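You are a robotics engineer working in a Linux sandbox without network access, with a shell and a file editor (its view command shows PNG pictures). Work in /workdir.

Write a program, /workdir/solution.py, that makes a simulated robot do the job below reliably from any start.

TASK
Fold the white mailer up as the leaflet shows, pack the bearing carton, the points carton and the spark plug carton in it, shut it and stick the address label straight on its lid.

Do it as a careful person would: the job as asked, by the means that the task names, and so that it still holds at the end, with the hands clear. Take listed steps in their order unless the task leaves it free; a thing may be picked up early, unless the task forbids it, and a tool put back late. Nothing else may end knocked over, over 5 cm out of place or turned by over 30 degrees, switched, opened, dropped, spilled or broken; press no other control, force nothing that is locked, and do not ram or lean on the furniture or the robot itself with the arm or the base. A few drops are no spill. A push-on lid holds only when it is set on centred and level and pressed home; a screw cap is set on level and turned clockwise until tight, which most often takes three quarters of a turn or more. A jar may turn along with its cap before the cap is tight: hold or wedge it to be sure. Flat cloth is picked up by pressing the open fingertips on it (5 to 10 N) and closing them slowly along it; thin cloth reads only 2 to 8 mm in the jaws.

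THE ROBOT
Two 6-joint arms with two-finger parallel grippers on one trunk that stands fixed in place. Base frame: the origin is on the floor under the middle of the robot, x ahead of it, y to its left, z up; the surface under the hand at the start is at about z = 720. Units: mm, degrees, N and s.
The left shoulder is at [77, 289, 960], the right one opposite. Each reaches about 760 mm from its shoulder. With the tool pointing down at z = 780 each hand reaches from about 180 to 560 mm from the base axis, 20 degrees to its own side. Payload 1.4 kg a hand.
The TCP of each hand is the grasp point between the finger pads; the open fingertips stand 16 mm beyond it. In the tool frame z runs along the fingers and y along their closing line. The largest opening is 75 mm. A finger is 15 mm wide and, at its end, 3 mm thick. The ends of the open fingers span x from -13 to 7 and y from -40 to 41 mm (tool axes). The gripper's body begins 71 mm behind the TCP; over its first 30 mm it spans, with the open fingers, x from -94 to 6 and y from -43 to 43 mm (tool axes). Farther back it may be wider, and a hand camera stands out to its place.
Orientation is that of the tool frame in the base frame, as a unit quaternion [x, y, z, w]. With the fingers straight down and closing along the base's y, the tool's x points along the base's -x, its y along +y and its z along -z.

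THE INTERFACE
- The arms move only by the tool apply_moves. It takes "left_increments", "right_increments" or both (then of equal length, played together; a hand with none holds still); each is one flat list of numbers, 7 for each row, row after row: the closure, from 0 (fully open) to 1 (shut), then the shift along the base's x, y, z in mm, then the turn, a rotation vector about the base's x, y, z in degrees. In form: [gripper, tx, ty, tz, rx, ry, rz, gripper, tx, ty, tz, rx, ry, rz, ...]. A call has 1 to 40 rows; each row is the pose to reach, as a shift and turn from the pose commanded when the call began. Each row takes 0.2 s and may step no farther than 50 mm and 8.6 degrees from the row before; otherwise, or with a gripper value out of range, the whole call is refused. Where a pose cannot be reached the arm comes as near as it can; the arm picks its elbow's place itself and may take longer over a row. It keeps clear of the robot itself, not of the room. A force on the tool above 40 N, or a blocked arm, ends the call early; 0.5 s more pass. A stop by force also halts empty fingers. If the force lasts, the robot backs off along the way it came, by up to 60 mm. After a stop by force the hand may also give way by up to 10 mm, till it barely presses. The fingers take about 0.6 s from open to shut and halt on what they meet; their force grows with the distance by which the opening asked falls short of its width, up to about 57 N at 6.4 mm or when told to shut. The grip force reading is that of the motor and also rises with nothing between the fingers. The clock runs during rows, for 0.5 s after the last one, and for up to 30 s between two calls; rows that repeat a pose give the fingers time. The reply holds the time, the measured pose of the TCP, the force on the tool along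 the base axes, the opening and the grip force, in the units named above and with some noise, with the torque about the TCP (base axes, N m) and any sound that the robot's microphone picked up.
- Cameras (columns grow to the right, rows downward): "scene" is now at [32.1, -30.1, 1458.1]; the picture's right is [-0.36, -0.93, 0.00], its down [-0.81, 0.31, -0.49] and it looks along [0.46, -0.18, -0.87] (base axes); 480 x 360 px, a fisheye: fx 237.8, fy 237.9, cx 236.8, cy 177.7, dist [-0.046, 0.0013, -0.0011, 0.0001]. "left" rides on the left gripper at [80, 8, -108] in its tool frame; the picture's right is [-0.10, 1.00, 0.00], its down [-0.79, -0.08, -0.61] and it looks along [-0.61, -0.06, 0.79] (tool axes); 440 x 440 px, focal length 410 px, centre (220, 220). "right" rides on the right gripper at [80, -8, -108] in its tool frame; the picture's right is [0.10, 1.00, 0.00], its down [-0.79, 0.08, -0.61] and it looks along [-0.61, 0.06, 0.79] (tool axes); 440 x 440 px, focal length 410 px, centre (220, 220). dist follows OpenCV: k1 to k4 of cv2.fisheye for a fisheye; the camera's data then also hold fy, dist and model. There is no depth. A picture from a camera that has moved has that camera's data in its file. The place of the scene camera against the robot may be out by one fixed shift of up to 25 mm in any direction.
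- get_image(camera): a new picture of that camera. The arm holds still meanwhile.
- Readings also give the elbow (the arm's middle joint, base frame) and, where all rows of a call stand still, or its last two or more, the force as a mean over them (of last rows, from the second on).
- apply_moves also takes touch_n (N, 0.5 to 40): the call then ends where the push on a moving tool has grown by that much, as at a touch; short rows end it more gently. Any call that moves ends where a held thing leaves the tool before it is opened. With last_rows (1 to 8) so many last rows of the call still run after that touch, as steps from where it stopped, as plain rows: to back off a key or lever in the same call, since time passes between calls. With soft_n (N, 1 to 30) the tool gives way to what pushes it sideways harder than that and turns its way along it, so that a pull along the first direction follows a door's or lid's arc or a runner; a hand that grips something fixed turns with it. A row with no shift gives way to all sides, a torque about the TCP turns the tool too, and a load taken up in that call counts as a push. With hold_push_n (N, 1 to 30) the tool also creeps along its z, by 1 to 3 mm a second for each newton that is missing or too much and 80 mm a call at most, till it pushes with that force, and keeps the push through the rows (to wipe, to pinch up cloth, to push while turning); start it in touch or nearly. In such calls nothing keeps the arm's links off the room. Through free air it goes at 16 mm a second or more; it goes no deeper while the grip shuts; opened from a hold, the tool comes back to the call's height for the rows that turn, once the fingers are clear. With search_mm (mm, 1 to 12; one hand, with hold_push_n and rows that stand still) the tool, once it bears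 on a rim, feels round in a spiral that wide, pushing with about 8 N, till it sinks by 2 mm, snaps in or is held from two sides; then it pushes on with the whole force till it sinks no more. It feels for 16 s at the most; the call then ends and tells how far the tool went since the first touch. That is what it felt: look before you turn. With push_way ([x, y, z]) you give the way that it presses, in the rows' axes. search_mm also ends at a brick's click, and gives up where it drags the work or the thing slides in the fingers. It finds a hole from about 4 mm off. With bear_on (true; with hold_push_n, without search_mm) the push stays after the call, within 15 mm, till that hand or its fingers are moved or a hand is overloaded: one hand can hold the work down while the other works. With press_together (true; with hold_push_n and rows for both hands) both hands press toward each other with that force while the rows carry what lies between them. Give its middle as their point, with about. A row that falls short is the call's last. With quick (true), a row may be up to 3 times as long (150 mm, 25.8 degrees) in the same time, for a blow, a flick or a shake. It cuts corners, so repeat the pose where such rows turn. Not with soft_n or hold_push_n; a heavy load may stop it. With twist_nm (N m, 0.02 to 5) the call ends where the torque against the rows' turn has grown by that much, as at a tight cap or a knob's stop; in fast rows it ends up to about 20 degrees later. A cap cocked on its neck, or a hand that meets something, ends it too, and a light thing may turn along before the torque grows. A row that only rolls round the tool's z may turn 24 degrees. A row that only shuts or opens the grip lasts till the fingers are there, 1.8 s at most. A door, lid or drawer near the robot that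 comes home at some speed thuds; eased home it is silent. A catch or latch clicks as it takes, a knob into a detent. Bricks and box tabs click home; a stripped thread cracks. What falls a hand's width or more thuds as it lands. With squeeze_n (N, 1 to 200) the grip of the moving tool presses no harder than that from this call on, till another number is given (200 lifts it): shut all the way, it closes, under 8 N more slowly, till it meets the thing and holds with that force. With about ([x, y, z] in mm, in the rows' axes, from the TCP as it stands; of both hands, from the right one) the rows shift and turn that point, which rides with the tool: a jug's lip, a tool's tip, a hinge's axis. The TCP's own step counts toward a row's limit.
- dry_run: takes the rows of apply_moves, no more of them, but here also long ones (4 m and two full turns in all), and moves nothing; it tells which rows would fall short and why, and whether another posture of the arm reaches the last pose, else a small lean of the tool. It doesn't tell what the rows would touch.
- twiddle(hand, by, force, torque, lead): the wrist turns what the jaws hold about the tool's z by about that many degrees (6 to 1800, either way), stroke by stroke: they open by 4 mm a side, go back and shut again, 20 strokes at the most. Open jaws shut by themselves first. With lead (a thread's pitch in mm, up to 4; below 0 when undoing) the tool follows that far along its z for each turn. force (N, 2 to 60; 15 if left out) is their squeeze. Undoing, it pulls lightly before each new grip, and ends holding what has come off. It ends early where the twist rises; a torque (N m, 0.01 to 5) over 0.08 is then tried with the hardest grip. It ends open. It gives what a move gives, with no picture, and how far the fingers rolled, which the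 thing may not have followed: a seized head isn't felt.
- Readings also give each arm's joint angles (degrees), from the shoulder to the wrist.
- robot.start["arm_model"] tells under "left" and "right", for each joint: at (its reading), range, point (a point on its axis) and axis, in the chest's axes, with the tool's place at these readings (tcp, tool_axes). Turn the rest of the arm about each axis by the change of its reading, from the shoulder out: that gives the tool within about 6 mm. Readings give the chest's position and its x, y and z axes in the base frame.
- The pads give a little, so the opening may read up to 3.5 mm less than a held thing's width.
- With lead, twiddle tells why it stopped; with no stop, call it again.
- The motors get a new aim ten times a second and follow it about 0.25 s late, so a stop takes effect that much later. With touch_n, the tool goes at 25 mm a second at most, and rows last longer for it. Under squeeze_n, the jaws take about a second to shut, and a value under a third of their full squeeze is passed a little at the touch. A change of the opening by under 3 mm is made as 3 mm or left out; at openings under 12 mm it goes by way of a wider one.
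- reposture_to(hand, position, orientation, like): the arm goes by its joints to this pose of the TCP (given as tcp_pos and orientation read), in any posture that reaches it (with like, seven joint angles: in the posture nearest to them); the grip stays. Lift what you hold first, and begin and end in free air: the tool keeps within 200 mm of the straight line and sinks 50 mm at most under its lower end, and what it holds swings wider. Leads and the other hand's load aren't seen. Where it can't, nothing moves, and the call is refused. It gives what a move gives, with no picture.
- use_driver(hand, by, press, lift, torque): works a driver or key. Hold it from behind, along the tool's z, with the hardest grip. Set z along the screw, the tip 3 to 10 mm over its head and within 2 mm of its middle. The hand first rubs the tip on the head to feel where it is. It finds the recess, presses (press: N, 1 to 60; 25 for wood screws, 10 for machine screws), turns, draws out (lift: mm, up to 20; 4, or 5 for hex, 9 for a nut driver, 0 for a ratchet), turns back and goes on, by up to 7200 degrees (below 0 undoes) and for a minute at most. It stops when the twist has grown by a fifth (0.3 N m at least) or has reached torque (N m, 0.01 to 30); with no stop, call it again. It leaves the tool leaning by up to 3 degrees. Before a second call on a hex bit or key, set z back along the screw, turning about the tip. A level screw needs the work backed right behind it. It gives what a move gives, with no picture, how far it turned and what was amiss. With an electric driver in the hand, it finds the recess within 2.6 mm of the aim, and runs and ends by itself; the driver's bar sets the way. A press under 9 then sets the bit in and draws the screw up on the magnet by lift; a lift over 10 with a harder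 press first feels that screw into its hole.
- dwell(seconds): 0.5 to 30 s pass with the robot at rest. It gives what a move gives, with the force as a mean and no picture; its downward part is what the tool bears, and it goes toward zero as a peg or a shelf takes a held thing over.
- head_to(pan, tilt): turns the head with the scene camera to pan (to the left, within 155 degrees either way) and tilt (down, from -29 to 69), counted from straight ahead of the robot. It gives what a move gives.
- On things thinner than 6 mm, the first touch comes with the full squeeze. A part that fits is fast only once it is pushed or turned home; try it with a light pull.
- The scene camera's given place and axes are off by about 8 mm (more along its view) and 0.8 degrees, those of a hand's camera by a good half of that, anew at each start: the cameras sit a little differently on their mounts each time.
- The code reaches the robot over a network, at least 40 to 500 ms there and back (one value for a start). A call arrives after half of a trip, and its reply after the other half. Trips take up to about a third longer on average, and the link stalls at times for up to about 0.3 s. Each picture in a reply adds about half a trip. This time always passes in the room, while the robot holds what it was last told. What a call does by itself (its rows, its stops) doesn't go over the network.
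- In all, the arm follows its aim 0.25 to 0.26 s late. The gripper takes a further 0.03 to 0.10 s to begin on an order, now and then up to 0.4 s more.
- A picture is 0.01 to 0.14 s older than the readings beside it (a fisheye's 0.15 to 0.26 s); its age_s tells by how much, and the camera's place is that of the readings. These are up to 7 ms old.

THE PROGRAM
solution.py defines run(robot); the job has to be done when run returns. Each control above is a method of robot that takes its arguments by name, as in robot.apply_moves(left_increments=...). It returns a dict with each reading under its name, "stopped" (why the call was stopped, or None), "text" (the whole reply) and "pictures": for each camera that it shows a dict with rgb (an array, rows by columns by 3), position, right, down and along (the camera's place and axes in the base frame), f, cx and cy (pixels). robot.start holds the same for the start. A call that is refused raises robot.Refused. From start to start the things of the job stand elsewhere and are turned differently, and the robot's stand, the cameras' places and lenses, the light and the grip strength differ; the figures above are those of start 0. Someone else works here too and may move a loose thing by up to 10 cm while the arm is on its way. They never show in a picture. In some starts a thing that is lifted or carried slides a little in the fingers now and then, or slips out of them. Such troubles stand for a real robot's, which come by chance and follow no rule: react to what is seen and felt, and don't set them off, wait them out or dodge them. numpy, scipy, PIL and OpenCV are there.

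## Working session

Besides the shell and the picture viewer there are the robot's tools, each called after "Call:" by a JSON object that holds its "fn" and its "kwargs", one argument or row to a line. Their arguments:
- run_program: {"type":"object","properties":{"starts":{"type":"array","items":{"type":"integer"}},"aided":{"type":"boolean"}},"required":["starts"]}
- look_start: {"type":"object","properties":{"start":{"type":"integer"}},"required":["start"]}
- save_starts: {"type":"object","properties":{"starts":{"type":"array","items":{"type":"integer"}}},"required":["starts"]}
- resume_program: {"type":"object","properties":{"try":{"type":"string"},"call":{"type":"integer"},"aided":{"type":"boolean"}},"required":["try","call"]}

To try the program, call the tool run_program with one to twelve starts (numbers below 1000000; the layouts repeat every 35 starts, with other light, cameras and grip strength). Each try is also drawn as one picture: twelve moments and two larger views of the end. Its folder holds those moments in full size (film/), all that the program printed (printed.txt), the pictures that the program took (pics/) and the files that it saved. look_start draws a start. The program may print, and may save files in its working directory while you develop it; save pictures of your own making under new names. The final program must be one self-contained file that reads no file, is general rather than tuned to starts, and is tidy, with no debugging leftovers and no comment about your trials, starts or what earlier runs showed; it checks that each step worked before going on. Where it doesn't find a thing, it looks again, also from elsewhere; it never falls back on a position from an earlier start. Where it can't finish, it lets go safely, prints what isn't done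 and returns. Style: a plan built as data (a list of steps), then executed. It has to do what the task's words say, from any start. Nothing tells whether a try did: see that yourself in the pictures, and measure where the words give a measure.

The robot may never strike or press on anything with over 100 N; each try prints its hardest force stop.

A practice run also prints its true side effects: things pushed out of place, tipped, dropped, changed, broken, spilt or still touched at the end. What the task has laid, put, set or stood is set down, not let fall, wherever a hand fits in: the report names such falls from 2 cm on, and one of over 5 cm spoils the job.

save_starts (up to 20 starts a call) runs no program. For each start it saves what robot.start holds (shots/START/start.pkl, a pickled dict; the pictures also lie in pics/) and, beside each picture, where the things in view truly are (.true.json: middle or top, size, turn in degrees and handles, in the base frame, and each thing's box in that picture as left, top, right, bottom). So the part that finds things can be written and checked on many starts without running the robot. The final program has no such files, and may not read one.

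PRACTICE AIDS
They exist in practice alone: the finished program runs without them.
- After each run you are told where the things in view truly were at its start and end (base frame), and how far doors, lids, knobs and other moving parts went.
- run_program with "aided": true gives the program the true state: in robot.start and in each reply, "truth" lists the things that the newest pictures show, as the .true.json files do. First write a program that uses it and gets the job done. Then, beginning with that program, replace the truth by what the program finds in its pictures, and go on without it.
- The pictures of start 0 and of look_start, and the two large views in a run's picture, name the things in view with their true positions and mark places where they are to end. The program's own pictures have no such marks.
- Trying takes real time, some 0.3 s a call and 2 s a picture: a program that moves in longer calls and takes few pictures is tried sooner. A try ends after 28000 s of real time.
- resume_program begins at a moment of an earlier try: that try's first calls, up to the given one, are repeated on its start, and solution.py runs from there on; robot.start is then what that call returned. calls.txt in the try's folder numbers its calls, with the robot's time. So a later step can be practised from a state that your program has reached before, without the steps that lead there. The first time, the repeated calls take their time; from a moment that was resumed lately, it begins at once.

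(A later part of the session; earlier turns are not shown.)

View /workdir/v/a.png

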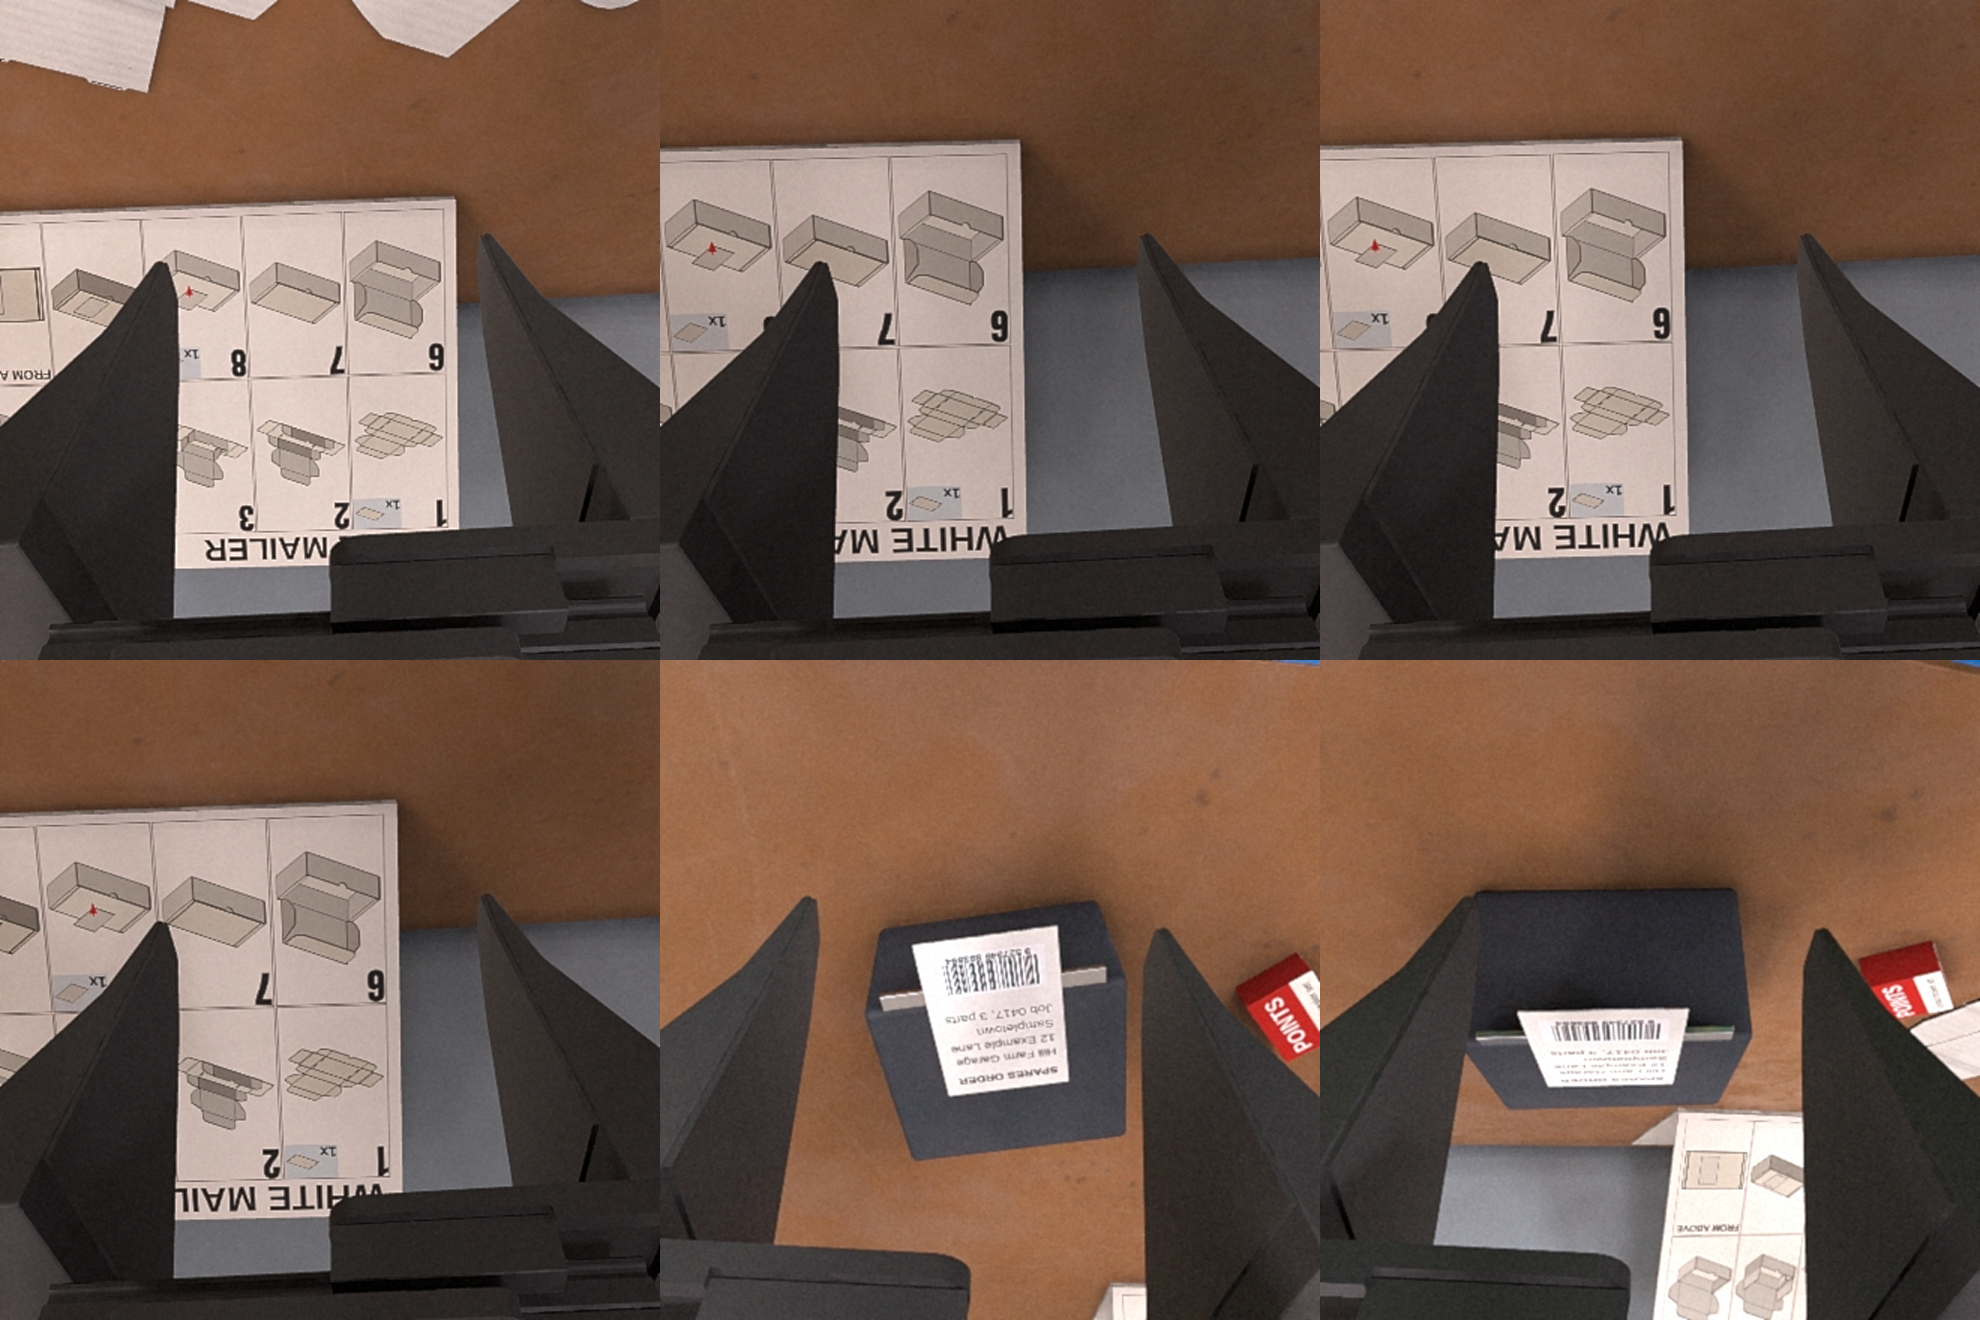

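View /workdir/runs/004_start19/film.png

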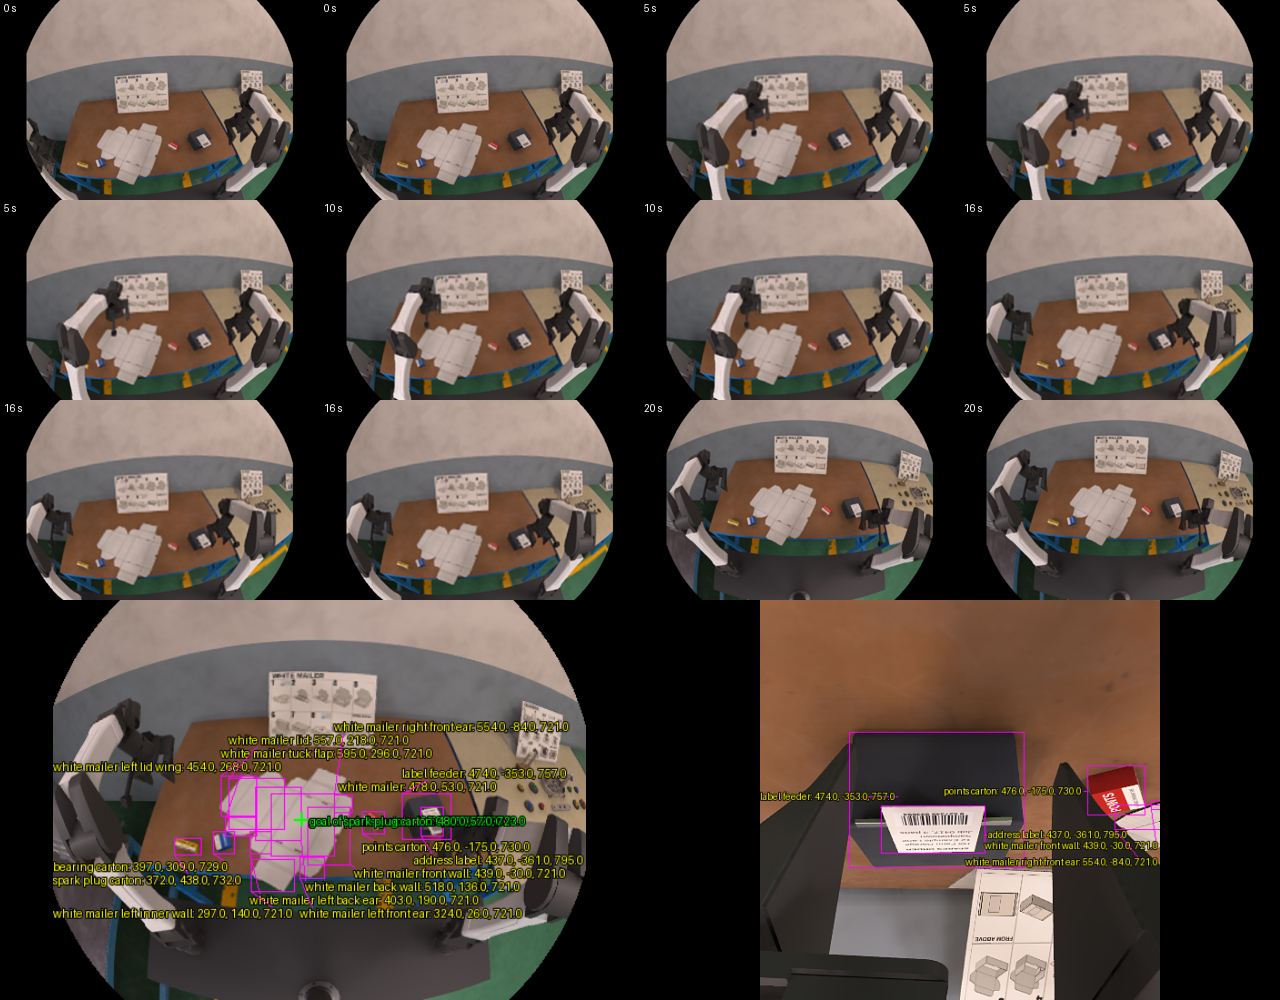

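```bash
cd /workdir; cat > dev/kin.py <<'E'
import numpy as np
from scipy.spatial.transform import Rotation as Rot
LIM=np.array([[-148,173],[-88,118],[2,175],[-88,88],[2,178],[-118,118]],float)
SIDE={'left':1.,'right':-1.}
def Rz(a): return Rot.from_euler('z',a,degrees=True).as_matrix()
def Ry(a): return Rot.from_euler('y',a,degrees=True).as_matrix()
def Rx(a): return Rot.from_euler('x',a,degrees=True).as_matrix()
R0=np.array([[0,0,1.],[0,1,0],[-1,0,0]])
def fk(h,q,full=False):
    s=SIDE[h]; q1,q2,q3,q4,q5,q6=q
    R=Rz(-s*q1); p=np.array([60,300*s,960.]); P=[p];A=[np.array([0,0,-s])]
    p=p+R@[20,0,0]; P.append(p);A.append(R[:,1]); R=R@Ry(q2)
    p=p+R@[0,0,264]; P.append(p);A.append(R[:,1]); R=R@Ry(q3-90)
    p=p+R@[245,0,60]; P.append(p);A.append(R[:,1]); R=R@Ry(q4)
    p=p+R@[74,0,0]; P.append(p);A.append(s*R[:,2]); R=R@Rz(s*(q5-90))
    P.append(p);A.append(-s*R[:,0]); R=R@Rx(-s*q6)
    p=p+R@[166.3,0,-44]
    if full: return p,R@R0,np.array(P),np.array(A)
    return p,R@R0
def ik(h,p,R):
    s=SIDE[h]; W=np.asarray(p,float)-166.3*R[:,2]-44*R[:,0]-[60,300*s,960]
    a=np.arctan2(W[1],W[0]); B=Rz(-np.degrees(a)); z=B@R[:,2]; W=B@W
    q5=90+s*np.degrees(np.arcsin(np.clip(z[1],-1,1)))
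    pit=np.arctan2(-z[2],z[0])
    if pit<-np.pi/2: pit+=2*np.pi
    x,y=W[0]-20-74*np.cos(pit),W[2]+74*np.sin(pit)
    L1,L2=264,np.hypot(245,60); d=np.hypot(x,y)
    c=(d*d-L1*L1-L2*L2)/(2*L1*L2); over=d-(L1+L2)
    e=np.arccos(np.clip(c,-1,1))
    q2=np.degrees(np.arctan2(x,y)-np.arctan2(L2*np.sin(e),L1+L2*np.cos(e)))
    q3=np.degrees(e+np.arctan2(60,245))
    q4=np.degrees(pit)-(q2+q3-90)
    M=(Rz(np.degrees(a))@Ry(np.degrees(pit))@Rz(s*(q5-90))).T@R@R0.T
    q6=-s*np.degrees(np.arctan2(M[2,1],M[1,1]))
    q=np.array([-s*np.degrees(a),q2,q3,q4,q5,q6])
    margin=min((q-LIM[:,0]).min(),(LIM[:,1]-q).min(),-over)
    return q,margin
DOWN=np.diag([-1.,1,-1])
def ori(yaw=0,pitch=0,roll=0):
    return Rz(yaw)@Ry(-pitch)@DOWN@Rz(roll)
E
python3 - <<'E'
import sys;sys.path.insert(0,'/workdir/dev')
from kin import *
import pickle
np.set_printoptions(precision=1,suppress=True,linewidth=160)
for s in [0,19]:
  d=pickle.load(open(f'/workdir/shots/{s}/start.pkl','rb'))
  for h in SIDE:
    q=np.delete(d[h+'_joint angles'],2); p,R=fk(h,q)
    print(p,d[h+'_tcp_pos'],np.degrees(Rot.from_matrix(R@Rot.from_quat(d[h+'_orientation']).as_matrix().T).as_rotvec()),q,ik(h,p,R))
print(fk('right',[-24.1,-3.8,147.3,12.1,74.1,-29.8]),Rot.from_quat([-0.078, 0.965, 0.025, 0.247]).as_matrix())
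print(ik('left',[555.3, 120.9, 951.5],Rot.from_quat([0.008, 0.967, -0.006, 0.253]).as_matrix()))
for p in [[680,150,880],[700,50,880],[680,-50,880]]:
  for h in SIDE: print(h,p,ik(h,p,ori(0,60)))
# reach maps
for h,o in [('left',ori(0,0)),('left',ori(-90,0)),('left',ori(90,0)),('left',ori(-90,45)),('left',ori(0,45)),('left',ori(0,-30)),('left',ori(-90,80))]:
  print(h,o[:,2],o[:,0])
  for x in range(700,150,-50):
    print(x,' '.join('%4d'%ik(h,[x,y,740],o)[1] for y in range(500,-351,-50)))
E
```

```text
[319.1 106.2 971.9] [319.2, 106.2, 971.9] [-0.  0.  0.] [32.9 19.3 83.7 76.9 90.6 32.6] (array([32.9, 19.3, 83.7, 76.9, 90.6, 32.6]), np.float64(11.09999999999998))
[ 291.3 -161.5  992.2] [290.9, -161.7, 992.1] [ 0.1 -0.1 -0.1] [26.5  7.9 93.4 78.7 89.5 26. ] (array([26.5,  7.9, 93.4, 78.7, 89.5, 26. ]), np.float64(9.299999999999955))
[297.5 554.1 935.8] [296.7, 554.2, 935.8] [ 0.  -0.1  0. ] [-41.9  23.6  86.   69.7  90.5 -41.3] (array([-41.9,  23.6,  86. ,  69.7,  90.5, -41.3]), np.float64(18.29999999999997))
[ 278.1 -435.9  991.3] [278.2, -436.1, 991.3] [-0.  0. -0.] [-27.2   5.7  96.2  78.8  90.5 -26.7] (array([-27.2,   5.7,  96.2,  78.8,  90.5, -26.7]), np.float64(9.199999999999946))
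(array([ 308.1, -384.1,  827.9]), array([[-0.9, -0.2,  0.5],
       [-0.1,  1. ,  0.1],
       [-0.5,  0. , -0.9]])) [[-0.9 -0.2  0.5]
 [-0.1  1.   0.1]
 [-0.5  0.  -0.9]]
(array([21.4, 43.2, 53.5, 55.4, 99.4, 18.1]), np.float64(30.743634007354785))
left [680, 150, 880] (array([ 16.8,  49.8,  75.2,  -3.8, 104.5,   8.6]), np.float64(68.24862714072879))
right [680, 150, 880] (array([ 42.1,  81.7,  13.8,  32.4, 125.5,  24.3]), np.float64(-82.84669245298426))
left [700, 50, 880] (array([ 25.8,  66.4,  43. ,  13.3, 112.1,  13.6]), np.float64(16.739509348314755))
right [700, 50, 880] (array([ 34. ,  81.3,  13.8,  29.8, 119. ,  18.7]), np.float64(-34.563462989821346))
left [680, -50, 880] (array([ 35.1,  81. ,  13.8,  30.5, 119.9,  19.4]), np.float64(-18.598017166782597))
right [680, -50, 880] (array([ 26.7,  59.8,  55.8,   7.3, 112.9,  14.1]), np.float64(34.26138612619212))
left [ 0.  0. -1.] [-1.  0.  0.]
700 -176 -164 -155 -149 -148 -149 -155 -164 -176 -192 -210 -232 -256 -282 -311 -341 -373 -407
650 -128 -115 -105 -100  -98 -100 -105 -115 -128 -145 -165 -188 -213 -241 -271 -303 -336 -371
600  -81  -67  -56  -50  -48  -50  -56  -67  -81  -99 -120 -144 -171 -201 -232 -266 -301 -337
550  -34  -18   -7    0    1    0   -7  -18  -34  -53  -76 -102 -131 -162 -195 -230 -267 -305
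500   12   29   33   35   35   35   33   29   12   -8  -33  -61  -91 -124 -159 -196 -234 -274
450   37   41   44   45   46   45   44   41   37   31    8  -21  -54  -89 -126 -164 -204 -245
400   46   50   52   54   54   54   52   50   46   41   34   16  -18  -55  -94 -134 -176 -218
350   54   57   60   57   56   57   60   57   54   49   43   35   14  -24  -65 -107 -150 -194
300   60   52   47   44   42   44   47   52   60   55   50   43   34    3  -39  -83 -127 -173
250   49   41   35   31   30   31   35   41   49   58   55   48   40   28  -16  -61 -108 -154
200   39   31   24   20   18   20   24   31   39   49   59   53   45   35    3  -44  -91 -139
left [ 0.  0. -1.] [-0.  1.  0.]
700 -122 -112 -106 -104 -105 -110 -120 -132 -149 -168 -190 -215 -242 -272 -303 -337 -371 -408
650  -74  -63  -56  -54  -55  -61  -71  -85 -102 -123 -147 -173 -202 -233 -266 -301 -337 -374
600  -26  -14   -7   -4   -5  -12  -23  -37  -56  -78 -104 -132 -163 -195 -230 -266 -304 -343
550   10   15   21   27   33   31   25    8  -11  -35  -62  -92 -125 -159 -196 -234 -273 -313
500    8   14   20   27   33   40   40   36   30    6  -22  -54  -89 -125 -163 -203 -243 -285
450    6   12   19   27   34   41   48   46   41   34   15  -18  -55  -93 -133 -174 -216 -260
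400    3   10   18   26   35   43   50   53   49   43   35   15  -23  -63 -105 -148 -192 -236
350    0    7   17   26   36   45   53   60   55   50   43   34    5  -36  -80 -125 -170 -216
300   -5    4   14   26   32   36   41   49   58   55   49   41   29  -13  -58 -104 -151 -198
250  -11   -1   11   19   21   25   31   39   49   59   53   45   36    6  -40  -87 -135 -183
200  -20   -9    6    8    9   14   22   31   42   53   56   49   40   22  -25  -74 -123 -172
left [ 0.  0. -1.] [-0. -1.  0.]
700 -149 -132 -120 -110 -105 -104 -106 -112 -122 -136 -153 -173 -196 -221 -249 -279 -311 -345
650 -102  -85  -71  -61  -55  -54  -56  -63  -74  -89 -107 -128 -153 -180 -209 -241 -274 -309
600  -56  -37  -23  -12   -5   -4   -7  -14  -26  -42  -61  -84 -110 -139 -170 -204 -239 -275
550  -11    8   25   31   33   27   21   15   10    4  -16  -41  -69 -100 -133 -168 -205 -243
500   30   36   40   40   33   27   20   14    8    2   -2   -6  -30  -62  -97 -134 -173 -212
450   41   46   48   41   34   27   19   12    6    0   -5  -10  -14  -27  -64 -102 -143 -184
400   49   53   50   43   35   26   18   10    3   -3   -8  -13  -18  -22  -32  -73 -115 -158
350   55   60   53   45   36   26   17    7    0   -7  -13  -18  -22  -26  -29  -47  -91 -135
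300   58   49   41   36   32   26   14    4   -5  -12  -18  -23  -28  -31  -34  -36  -69 -115
250   49   39   31   25   21   19   11   -1  -11  -19  -25  -30  -33  -36  -39  -41  -51  -99
200   42   31   22   14    9    8    6   -9  -20  -27  -33  -37  -40  -42  -44  -46  -47  -86
left [ 0.  -0.7 -0.7] [-0.   0.7 -0.7]
700 -192 -170 -150 -133 -119 -109 -102  -99 -101 -106 -116 -129 -146 -167 -190 -216 -245 -275
650 -149 -125 -103  -85  -70  -59  -52  -49  -50  -56  -67  -81 -100 -122 -147 -175 -205 -237
600 -106  -80  -58  -38  -22   -9   -2    1    0   -7  -18  -34  -54  -78 -105 -135 -167 -201
550  -64  -37  -12    6   13   21   30   38   44   42   29   11  -10  -36  -64  -96 -130 -166
500  -24   -9   -2    4   12   21   30   39   44   46   48   50   33    5  -25  -59  -95 -133
450  -18  -12   -6    1   10   20   30   40   45   47   49   52   54   44   11  -24  -62 -102
400  -21  -16   -9   -1    8   19   31   42   45   48   51   54   56   58   45    7  -32  -73
350  -26  -21  -14   -5    5   17   31   42   43   46   52   56   59   61   57   37   -5  -48
300  -31  -26  -19  -10    0   15   30   29   30   35   41   50   60   65   62   53   18  -26
250  -36  -32  -26  -17   -4   12   18   16   19   24   32   41   51   64   66   58   39   -7
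200  -42  -39  -34  -26  -13    7    6    4    8   15   23   34   45   57   68   61   51    6
left [ 0.7  0.  -0.7] [-0.7  0.  -0.7]
700   -1   13   25   32   34   32   25   13   -1  -21  -44  -71 -100 -131 -165 -201 -238 -277
650   44   53   55   57   57   57   55   53   44   23   -1  -30  -61  -94 -130 -168 -207 -247
600   59   62   64   65   66   65   64   62   59   54   39    9  -24  -59  -97 -136 -177 -219
550   66   69   64   62   61   62   64   69   66   62   57   46   10  -27  -66 -108 -150 -194
500   62   56   51   48   47   48   51   56   62   63   60   58   43    2  -39  -82 -126 -171
450   51   44   38   35   34   35   38   44   51   60   58   55   53   29  -14  -59 -105 -152
400   41   33   27   23   22   23   27   33   41   50   55   53   51   49    6  -40  -88 -136
350   32   23   16   12   10   12   16   23   32   42   52   50   48   47   22  -25  -74 -123
300   25   15    7    1    0    1    7   15   25   36   48   47   46   45   34  -15  -65 -115
250   20    9    0   -8  -16   -8    0    9   20   32   45   45   44   44   40   -9  -60 -110
200   19    7   -5  -62 -108  -62   -5    7   19   31   42   40   38   37   36   -9  -59 -109
left [-0.5  0.  -0.9] [-0.9  0.   0.5]
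700 -287 -276 -269 -264 -262 -264 -269 -276 -287 -301 -317 -336 -357 -381 -407 -434 -464 -494
650 -239 -227 -219 -214 -212 -214 -219 -227 -239 -253 -271 -291 -313 -338 -365 -394 -424 -456
600 -191 -178 -170 -164 -162 -164 -170 -178 -191 -206 -225 -246 -269 -296 -324 -354 -386 -419
550 -143 -130 -120 -114 -112 -114 -120 -130 -143 -159 -179 -201 -227 -254 -284 -315 -348 -383
500  -95  -81  -71  -65  -63  -65  -71  -81  -95 -113 -134 -158 -185 -214 -245 -278 -313 -349
450  -48  -33  -22  -15  -14  -15  -22  -33  -48  -67  -90 -115 -144 -174 -207 -242 -278 -316
400  -12    0    5    7    8    7    5    0  -12  -22  -47  -74 -104 -137 -171 -207 -245 -284
350   12   16   19   20   20   20   19   16   12    6   -9  -34  -66 -100 -137 -175 -214 -255
300   24   27   29   30   30   30   29   27   24   19   13    0  -30  -66 -104 -144 -185 -227
250   33   36   38   39   39   39   38   36   33   30   25   17    2  -34  -74 -116 -159 -202
200   42   44   46   47   46   47   46   44   42   38   34   28   19   -5  -47  -91 -135 -180
left [ 0.  -1.  -0.2] [-0.   0.2 -1. ]
700 -275 -251 -229 -208 -189 -169 -144 -112  -83  -70  -70  -79  -93 -111 -132 -156 -183 -212
650 -233 -207 -184 -163 -143 -122  -97  -62  -32  -19  -21  -31  -47  -66  -89 -115 -143 -173
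600 -192 -165 -140 -118  -97  -76  -50  -13    9   12   15   15   -2  -23  -47  -74 -104 -136
550 -152 -123  -97  -74  -52  -31  -11    8    9   12   17   21   26   19   -7  -36  -67 -101
500 -114  -83  -56  -43  -37  -26   -8    8    9   13   18   23   28   33   31    0  -32  -68
450  -77  -49  -47  -43  -38  -29  -11    8    9   14   20   26   31   35   40   33    0  -36
400  -52  -51  -49  -46  -41  -32  -15    8   10   16   20   19   21   25   31   39   31   -7
350  -53  -52  -50  -48  -44  -36  -20    8   11   13    7    7   11   16   23   31   38   17
300  -55  -54  -52  -50  -47  -40  -25    8   12   -3   -6   -3    1    8   16   24   33   34
250  -56  -55  -54  -52  -50  -44  -31    8   -5  -22  -21  -15   -7    1    9   18   28   38
200  -58  -57  -56  -55  -53  -49  -38    8  -36  -44  -36  -26  -15   -5    4   13   23   34
```

```bash
cd /workdir; cat > dev/x1.py <<'E'
import cv2, pickle
np.set_printoptions(precision=1,suppress=True,linewidth=160)
def run(robot):
    st=robot.start
    cmd={h:(np.array(st[h+'_tcp_pos']),Rot.from_quat(st[h+'_orientation']).as_matrix()) for h in ('left','right')}
    def go(h,p,R,g=0):
        print(ik(h,p,R)[1])
        p0,R0=cmd[h]; d=np.array(p)-p0; rv=np.degrees(Rot.from_matrix(R@R0.T).as_rotvec())
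        n=int(max(np.linalg.norm(d)/30,np.linalg.norm(rv)/7))+1
        rows=[]
        for i in range(1,n+1): rows+=[g,*(d*i/n),*(rv*i/n)]
        r=robot.apply_moves(**{h+'_increments':[float(x) for x in rows]})
        cmd[h]=(np.array(p,float),R)
        def e(r): return np.array(r[h+'_tcp_pos'])-p,np.degrees(Rot.from_matrix(Rot.from_quat(r[h+'_orientation']).as_matrix()@R.T).as_rotvec()),r[h+'_force']
        print(h,p,e(r),e(robot.dwell(seconds=0.5)),e(robot.dwell(seconds=0.5)),e(robot.dwell(seconds=1)))
        return r
    for p,y in [([650,100,900],0),([700,80,850],-5),([700,80,930],-5),([700,80,930],-15)]:
        go('left',p,ori(y,60)); robot.get_image(camera='left')
    go('left',[450,300,950],ori(0,0))
    for p,y in [([700,-50,850],0),([700,-50,930],0),([700,-80,930],-10),([700,-80,850],-10)]:
        go('right',p,ori(y,60)); robot.get_image(camera='right')
    go('right',[450,-300,950],ori(0,0))
E
cat dev/kin.py dev/x1.py > solution.py
```

```text
(no output)
```

Call:
{"fn": "run_program", "kwargs": {
  "starts": [19]
}}

```text
start 19: the program ran to its end; ended at 72 s after 48 calls; force stops 0; side effects: none; picture: runs/005_start19/film.png
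truly, at the start (base frame, mm): white mailer middle [478.0, 53.0, 721.0], turned -26.0 degrees; bearing carton middle [397.0, 309.0, 729.0], turned -157.0 degrees; white mailer inside top [480.0, 57.0, 723.0], turned -26.0 degrees; points carton middle [476.0, -175.0, 730.0], turned -136.0 degrees; spark plug carton middle [372.0, 438.0, 732.0], turned -102.0 degrees; address label middle [437.0, -361.0, 795.0], turned -78.0 degrees; label feeder middle [474.0, -353.0, 757.0], turned -78.0 degrees; white mailer left lid wing middle [454.0, 268.0, 721.0], turned to 0.0 degrees (shut 90.0, open 0.0); white mailer left back ear middle [403.0, 190.0, 721.0], turned to 0.0 degrees (shut 90.0, open 0.0); white mailer tuck flap middle [595.0, 296.0, 721.0], turned to -0.0 degrees (shut 90.0, open 0.0)
truly, at the end (base frame, mm): white mailer middle [478.0, 53.0, 721.0], turned -26.0 degrees; bearing carton middle [397.0, 309.0, 729.0], turned -157.0 degrees; white mailer inside top [480.0, 57.0, 723.0], turned -26.0 degrees; points carton middle [476.0, -175.0, 730.0], turned -136.0 degrees; spark plug carton middle [372.0, 438.0, 732.0], turned -102.0 degrees; address label middle [437.0, -361.0, 795.0], turned -78.0 degrees; label feeder middle [474.0, -353.0, 757.0], turned -78.0 degrees; white mailer left lid wing middle [454.0, 268.0, 721.0], turned to 0.0 degrees (shut 90.0, open 0.0); white mailer left back ear middle [403.0, 190.0, 721.0], turned to 0.0 degrees (shut 90.0, open 0.0); white mailer lid middle [557.0, 218.0, 721.0], turned to -0.0 degrees (shut 90.0, open 0.0); white mailer tuck flap middle [595.0, 296.0, 721.0], turned to -0.0 degrees (shut 90.0, open 0.0); white mailer back wall middle [518.0, 136.0, 721.0], turned to -0.0 degrees (shut 90.0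, open 0.0); white mailer left outer wall middle [357.0, 111.0, 721.0], turned to -0.0 degrees (shut 90.0, open 0.0); white mailer left wall top middle [327.0, 126.0, 721.0], turned to 0.0 degrees (shut 90.0, open 0.0); white mailer left inner wall middle [297.0, 140.0, 721.0], turned to 0.0 degrees (shut 90.0, open 0.0); white mailer right front ear middle [554.0, -84.0, 721.0], turned to -0.0 degrees (shut 90.0, open 0.0)
truly, parts that move: white mailer left lid wing turns from 90 (shut) to 0 (open) degrees: 0 at the start, 0 to 0 on the way, 0 at the end; white mailer left back ear turns from 90 (shut) to 0 (open) degrees: 0 at the start, 0 to 0 on the way, 0 at the end; white mailer tuck flap turns from 90 (shut) to 0 (open) degrees: -0 at the start, -0 to -0 on the way, -0 at the end; white mailer right back ear turns from 90 (shut) to 0 (open) degrees: 0 at the start, 0 to 0 on the way, 0 at the end; white mailer right lid wing turns from 90 (shut) to 0 (open) degrees: 0 at the start, 0 to 0 on the way, 0 at the end; white mailer right outer wall turns from 90 (shut) to 0 (open) degrees: 0 at the start, 0 to 0 on the way, 0 at the end; white mailer back wall turns from 90 (shut) to 0 (open) degrees: -0 at the start, -0 to -0 on the way, -0 at the end; white mailer right inner wall turns from 90 (shut) to 0 (open) degrees: 0 at the start, 0 to 0 on the way, 0 at the end
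 [0.6, -0.2, -1.0]) (array([ -2.2,  -1.9, -16. ]), array([0.2, 1. , 0.3]), [-0.5, 0.4, -0.4]) (array([ -2.4,  -1.9, -15.9]), array([0.2, 1. , 0.3]), [-0.8, 0.1, -1.2])
28.00058683913005
left [700, 80, 930] (array([ -1.7,   2.8, -21.9]), array([0.7, 2.2, 1.8]), [3.9, -1.8, 1.1]) (array([ -1.8,   0.4, -19.8]), array([0.4, 2. , 0.7]), [5.2, -2.0, 0.4]) (array([ -1.8,   0.4, -19.7]), array([0.4, 2. , 0.7]), [3.6, -0.9, 0.2]) (array([ -1.9,   0.5, -19.6]), array([0.4, 2. , 0.7]), [4.9, -1.1, -0.2])
6.656451438468849
left [450, 300, 950] (array([ 7.4, -1.4, -9.6]), array([ 0.2, -0.2,  0.8]), [2.1, 0.4, 0.9]) (array([ 4.2, -1.3, -8.6]), array([0.2, 0.5, 0.3]), [1.6, 0.1, 0.4]) (array([ 4.2, -1.3, -8.5]), array([0.2, 0.5, 0.3]), [2.8, 0.0, 1.1]) (array([ 4.2, -1.3, -8.4]), array([0.2, 0.5, 0.3]), [2.4, -1.5, 0.1])
20.730994096014285
right [700, -50, 850] (array([ 1.3,  0.7, 11.2]), array([ 1. , -0.5,  0.3]), [-1.6, -1.0, -0.3]) (array([ 1.3,  0.6, 11.2]), array([ 0.9, -0.7,  0.3]), [0.2, -0.2, -0.6]) (array([ 1.3,  0.6, 11. ]), array([ 0.9, -0.5,  0.3]), [0.6, -0.1, -0.2]) (array([ 1.2,  0.5, 10.7]), array([ 1. , -0.5,  0.4]), [0.4, 0.2, 0.5])
6.2203770311708695
right [700, -50, 930] (array([ 7.4,  2.4, 20.1]), array([ 2.2, -3.2,  0.3]), [-2.6, -1.6, 0.2]) (array([ 2.1, -0.2, 13. ]), array([ 1.2, -1.2,  0.3]), [-4.0, -1.9, -0.6]) (array([ 2.1, -0.2, 13. ]), array([ 1.2, -1.2,  0.3]), [-3.7, -1.4, -0.3]) (array([ 2.2, -0.2, 13. ]), array([ 1.2, -1.2,  0.3]), [-3.5, -2.5, 0.3])
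5.829281600795468
right [700, -80, 930] (array([ 0.8,  6.7, 11.4]), array([ 0.5, -1.1,  1.6]), [-1.4, -1.1, -0.6]) (array([ 0.7,  5.8, 11.2]), array([ 0.8, -1.2,  1. ]), [-1.6, -1.1, -0.9]) (array([ 0.8,  5.7, 11.2]), array([ 0.8, -1.2,  1. ]), [-2.5, -0.1, 0.1]) (array([ 0.8,  5.5, 11.1]), array([ 0.8, -1.2,  1. ]), [-2.2, -0.6, -0.5])
20.757038534759715
right [700, -80, 850] (array([-4.7,  3.4,  2.8]), array([-0.5,  1.3,  0.9]), [0.5, 0.2, 0.6]) (array([-1.1,  5.5,  6.2]), array([0.1, 0.1, 0.8]), [1.7, 0.7, 0.5]) (array([-1.1,  5.4,  6. ]), array([0.1, 0.1, 0.8]), [1.2, 1.4, 0.5]) (array([-1.1,  5.3,  5.8]), array([0.1, 0.1, 0.9]), [1.4, 0.9, -0.1])
6.656451438468849
right [450, -300, 950] (array([  4.8,  -2.1, -14.9]), array([-0.7,  0.6, -1.1]), [0.4, -0.8, -0.7]) (array([  1.6,  -2. , -13.8]), array([-0.3,  1.3, -0.6]), [1.7, 0.5, -0.7]) (array([  1.7,  -2. , -13.6]), array([-0.3,  1.3, -0.6]), [1.0, 0.1, -0.4]) (array([  1.8,  -2. , -13.4]), array([-0.3,  1.3, -0.6]), [0.4, -0.1, -1.0])
```

```bash
cd /workdir; cat runs/005_start19/printed.txt | sed 's/array//g'; python3 -c "
import cv2,glob,numpy as np
f=sorted(glob.glob('runs/005_start19/pics/*.png'))
f=[x for x in f if '000' not in x]
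ims=[cv2.resize(cv2.imread(x)[::-1,::-1],(880,880),interpolation=cv2.INTER_CUBIC) for x in f]
cv2.imwrite('v/a.png',np.vstack([np.hstack([ims[0],ims[1]]),np.hstack([ims[4],ims[7]])]))"
```

```text
68.10272781890886
left [650, 100, 900] (([-6.8,  1.7,  0.1]), ([ 0.3,  1.6, -1.4]), [-2.2, 0.9, 0.5]) (([-5.4,  2.4,  2.2]), ([ 0.5,  1. , -0.8]), [-2.1, 2.4, 0.3]) (([-5.3,  2.3,  2.3]), ([ 0.5,  1. , -0.8]), [-2.9, 1.7, 1.6]) (([-5.1,  2.2,  2.4]), ([ 0.4,  1. , -0.9]), [-2.2, 1.5, 0.5])
37.8999095139427
left [700, 80, 850] (([-1. , -3.8,  8.6]), ([-0.7, -1. ,  0.8]), [-3.7, 2.3, 0.3]) (([ 0.1, -4.2, 10.7]), ([-0.6, -1.2,  0.3]), [-2.4, 1.4, 1.0]) (([ 0.2, -4.1, 10.7]), ([-0.6, -1.2,  0.3]), [-2.9, 0.6, 0.0]) (([ 0.3, -3.9, 10.7]), ([-0.6, -1.2,  0.3]), [-2.4, 1.7, 0.4])
23.158622767663303
left [700, 80, 930] (([  0.5,  -3.2, -15.4]), ([-0.1,  0. ,  0.3]), [-0.6, 0.3, -0.4]) (([ -2.3,  -2. , -16.3]), ([0.2, 1. , 0.3]), [0.6, -0.2, -1.0]) (([ -2.2,  -1.9, -16. ]), ([0.2, 1. , 0.3]), [-0.5, 0.4, -0.4]) (([ -2.4,  -1.9, -15.9]), ([0.2, 1. , 0.3]), [-0.8, 0.1, -1.2])
28.00058683913005
left [700, 80, 930] (([ -1.7,   2.8, -21.9]), ([0.7, 2.2, 1.8]), [3.9, -1.8, 1.1]) (([ -1.8,   0.4, -19.8]), ([0.4, 2. , 0.7]), [5.2, -2.0, 0.4]) (([ -1.8,   0.4, -19.7]), ([0.4, 2. , 0.7]), [3.6, -0.9, 0.2]) (([ -1.9,   0.5, -19.6]), ([0.4, 2. , 0.7]), [4.9, -1.1, -0.2])
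6.656451438468849
left [450, 300, 950] (([ 7.4, -1.4, -9.6]), ([ 0.2, -0.2,  0.8]), [2.1, 0.4, 0.9]) (([ 4.2, -1.3, -8.6]), ([0.2, 0.5, 0.3]), [1.6, 0.1, 0.4]) (([ 4.2, -1.3, -8.5]), ([0.2, 0.5, 0.3]), [2.8, 0.0, 1.1]) (([ 4.2, -1.3, -8.4]), ([0.2, 0.5, 0.3]), [2.4, -1.5, 0.1])
20.730994096014285
right [700, -50, 850] (([ 1.3,  0.7, 11.2]), ([ 1. , -0.5,  0.3]), [-1.6, -1.0, -0.3]) (([ 1.3,  0.6, 11.2]), ([ 0.9, -0.7,  0.3]), [0.2, -0.2, -0.6]) (([ 1.3,  0.6, 11. ]), ([ 0.9, -0.5,  0.3]), [0.6, -0.1, -0.2]) (([ 1.2,  0.5, 10.7]), ([ 1. , -0.5,  0.4]), [0.4, 0.2, 0.5])
6.2203770311708695
right [700, -50, 930] (([ 7.4,  2.4, 20.1]), ([ 2.2, -3.2,  0.3]), [-2.6, -1.6, 0.2]) (([ 2.1, -0.2, 13. ]), ([ 1.2, -1.2,  0.3]), [-4.0, -1.9, -0.6]) (([ 2.1, -0.2, 13. ]), ([ 1.2, -1.2,  0.3]), [-3.7, -1.4, -0.3]) (([ 2.2, -0.2, 13. ]), ([ 1.2, -1.2,  0.3]), [-3.5, -2.5, 0.3])
5.829281600795468
right [700, -80, 930] (([ 0.8,  6.7, 11.4]), ([ 0.5, -1.1,  1.6]), [-1.4, -1.1, -0.6]) (([ 0.7,  5.8, 11.2]), ([ 0.8, -1.2,  1. ]), [-1.6, -1.1, -0.9]) (([ 0.8,  5.7, 11.2]), ([ 0.8, -1.2,  1. ]), [-2.5, -0.1, 0.1]) (([ 0.8,  5.5, 11.1]), ([ 0.8, -1.2,  1. ]), [-2.2, -0.6, -0.5])
20.757038534759715
right [700, -80, 850] (([-4.7,  3.4,  2.8]), ([-0.5,  1.3,  0.9]), [0.5, 0.2, 0.6]) (([-1.1,  5.5,  6.2]), ([0.1, 0.1, 0.8]), [1.7, 0.7, 0.5]) (([-1.1,  5.4,  6. ]), ([0.1, 0.1, 0.8]), [1.2, 1.4, 0.5]) (([-1.1,  5.3,  5.8]), ([0.1, 0.1, 0.9]), [1.4, 0.9, -0.1])
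6.656451438468849
right [450, -300, 950] (([  4.8,  -2.1, -14.9]), ([-0.7,  0.6, -1.1]), [0.4, -0.8, -0.7]) (([  1.6,  -2. , -13.8]), ([-0.3,  1.3, -0.6]), [1.7, 0.5, -0.7]) (([  1.7,  -2. , -13.6]), ([-0.3,  1.3, -0.6]), [1.0, 0.1, -0.4]) (([  1.8,  -2. , -13.4]), ([-0.3,  1.3, -0.6]), [0.4, -0.1, -1.0])
```

View /workdir/v/a.png

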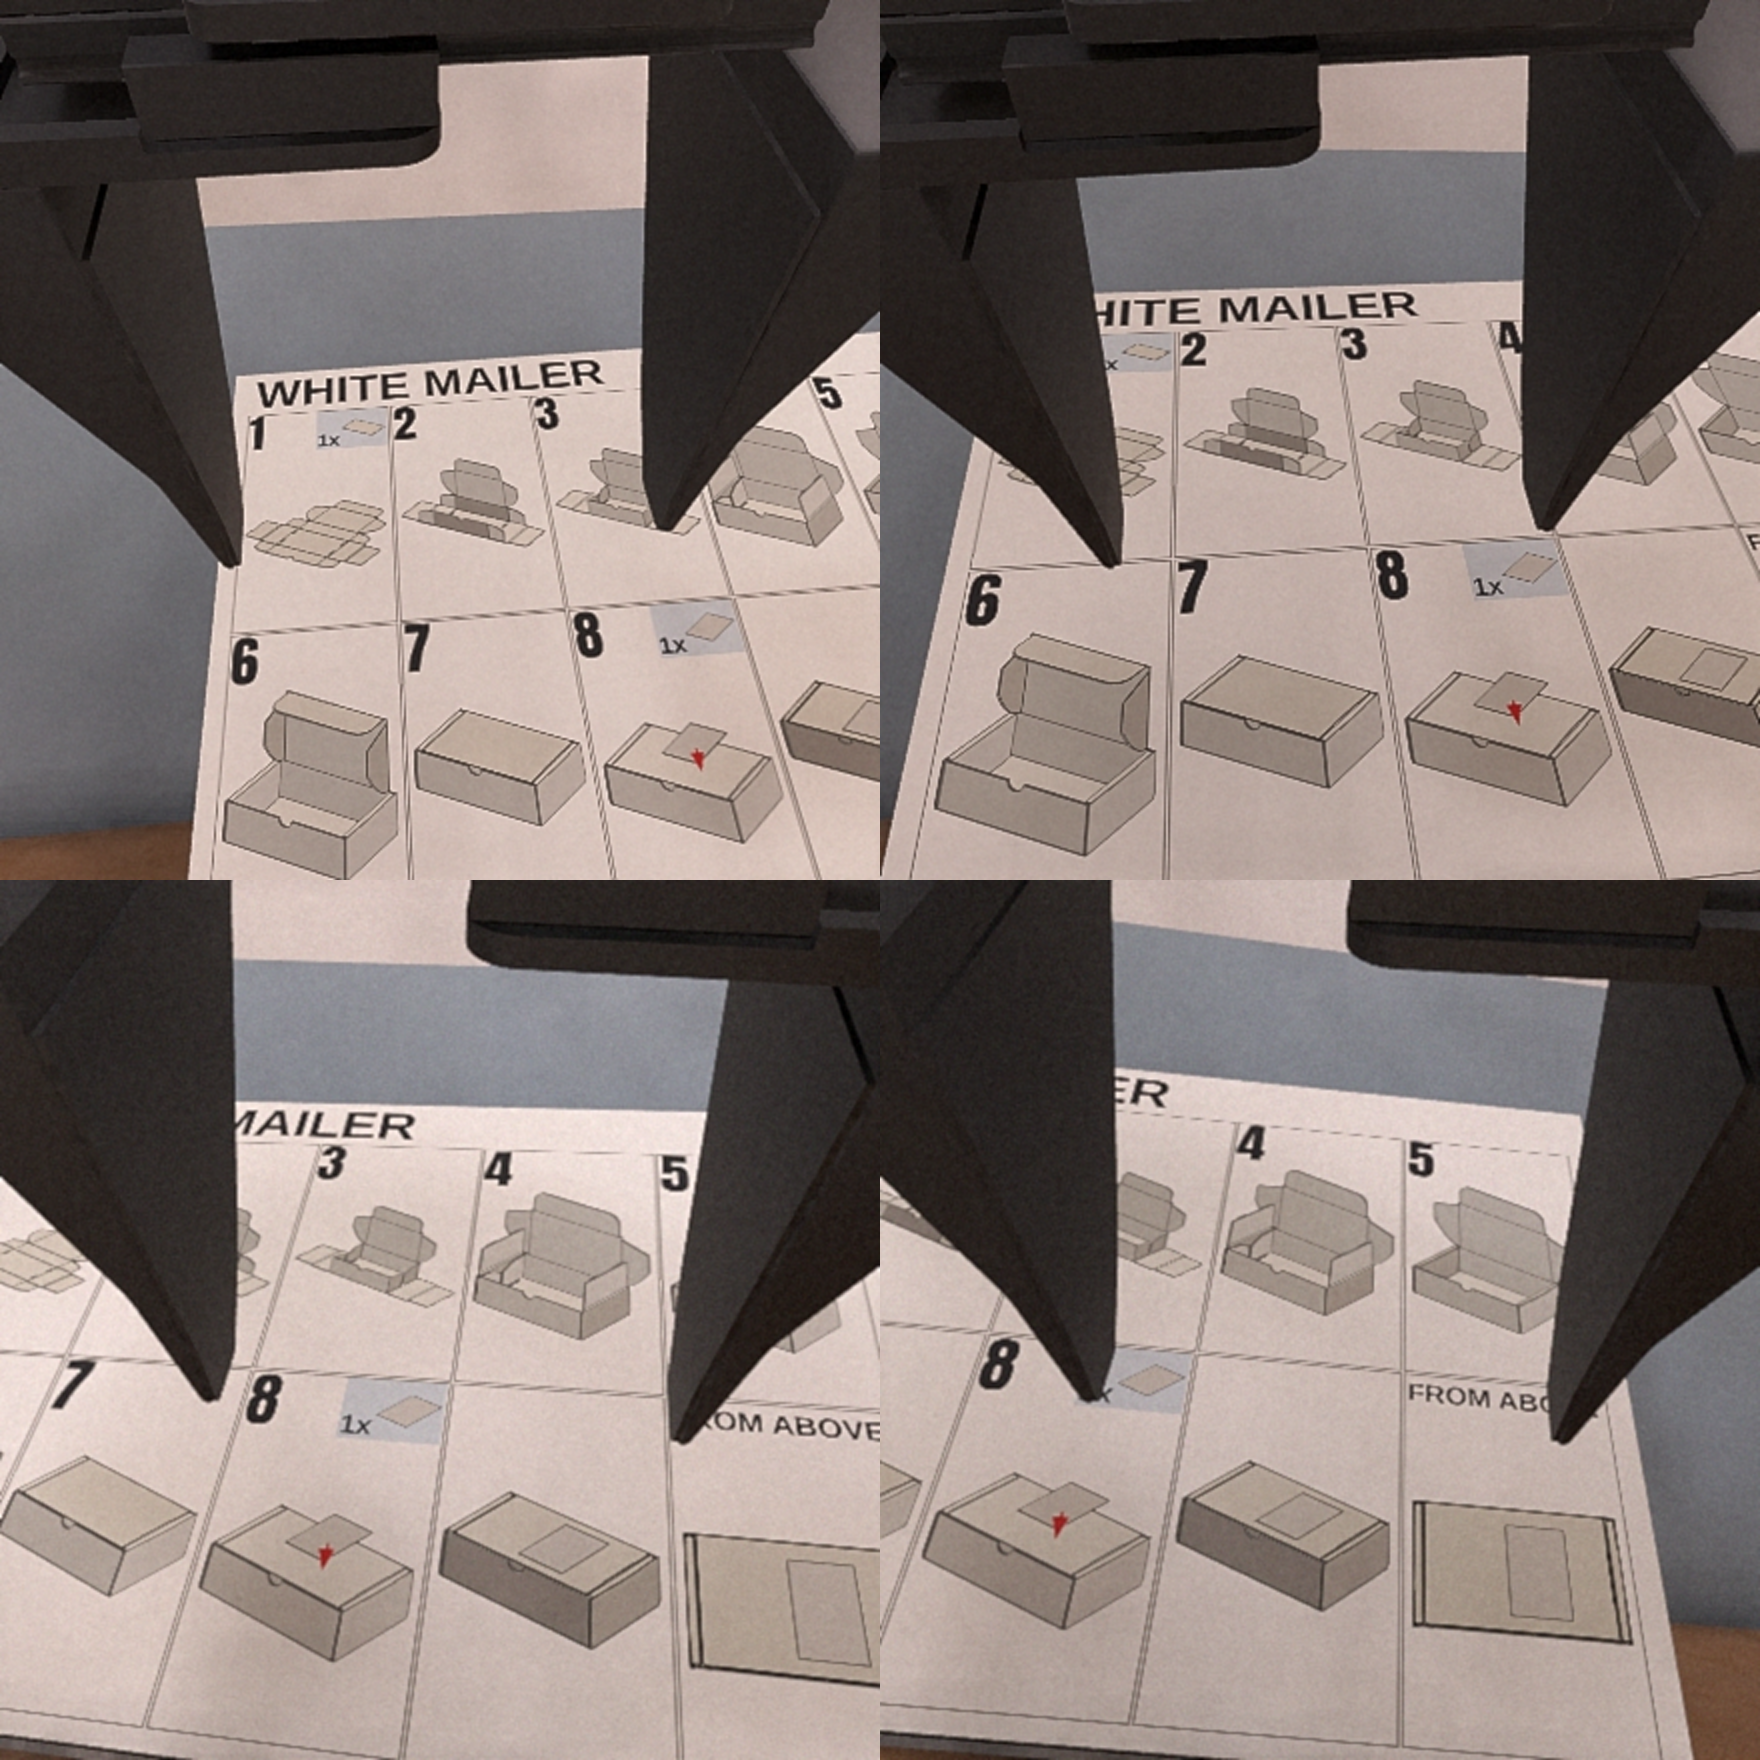

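```bash
cd /workdir; which gcc g++ cc clang; python3 -V; python3 -c "import matplotlib" ; cat > dev/x2.py <<'E'
import cv2, pickle, os, time
np.set_printoptions(precision=1,suppress=True,linewidth=160)
def run(robot):
    st=robot.start; print(os.getcwd(), os.path.exists('/workdir/dev/kin.py'))
    rng=np.random.default_rng(1); LOG=[]
    cmd={h:(np.array(st[h+'_tcp_pos']),Rot.from_quat(st[h+'_orientation']).as_matrix()) for h in SIDE}
    qc={h:ik(h,*cmd[h])[0] for h in SIDE}
    def goq(h,q,g=0):
        p0,R0_=cmd[h]; q0=qc[h]
        n=int(max(np.linalg.norm(fk(h,q)[0]-p0)/25,np.abs(q-q0).max()/4))+1
        rows=[]
        for i in range(1,n+1):
            p,R=fk(h,q0+(q-q0)*i/n)
            rows+=[g,*(p-p0),*np.degrees(Rot.from_matrix(R@R0_.T).as_rotvec())]
        r=robot.apply_moves(**{h+'_increments':[float(x) for x in rows]})
        cmd[h]=(p,R);qc[h]=q
        r2=robot.dwell(seconds=0.5)
        LOG.append(('move',h,q0,q,r,r2)); 
    def pic(h):
        r=robot.get_image(camera=h); LOG.append(('pic',h,r))
    m=[t for t in st['truth'] if t['name']=='white mailer'][0]; c=np.array(m['centre'])
    robot.head_to(pan=0,tilt=60)
    for h in SIDE: goq(h,ik(h,[250,SIDE[h]*450,950],ori(SIDE[h]*30,0))[0])
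    pic('scene')
    for h in SIDE:
        k=0
        while k<16:
            R=Rz(rng.uniform(-80,20)*SIDE[h])@Ry(-rng.uniform(-20,35))@Rx(rng.uniform(-20,20))@DOWN@Rz(rng.uniform(-100,100))
            look=R@[-0.45,0,0.89]
            if look[2]>-0.6: continue
            tgt=c+[rng.uniform(-80,150),rng.uniform(-150,150),0]
            p=tgt-look*rng.uniform(260,380)-R@[80,0,-108]
            q,mg=ik(h,p,R)
            if mg<12 or p[2]<850 or p[0]<250 or np.abs(q-qc[h]).max()>120: continue
            if min(fk(h,qc[h]+(q-qc[h])*s)[0][2] for s in np.linspace(0,1,10))<840: continue
            goq(h,q); pic(h); k+=1
        goq(h,ik(h,[250,SIDE[h]*450,950],ori(SIDE[h]*30,0))[0])
    pickle.dump((st,LOG),open('log.pkl','wb'))
E
cat dev/kin.py dev/x2.py > solution.py
```

```text
Python 3.13.15
which: no gcc in (/usr/local/sbin:/usr/local/bin:/usr/sbin:/usr/bin:/sbin:/bin)
which: no g++ in (/usr/local/sbin:/usr/local/bin:/usr/sbin:/usr/bin:/sbin:/bin)
which: no cc in (/usr/local/sbin:/usr/local/bin:/usr/sbin:/usr/bin:/sbin:/bin)
which: no clang in (/usr/local/sbin:/usr/local/bin:/usr/sbin:/usr/bin:/sbin:/bin)
Traceback (most recent call last):
  File "<string>", line 1, in <module>
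    import matplotlib
ModuleNotFoundError: No module named 'matplotlib'
```

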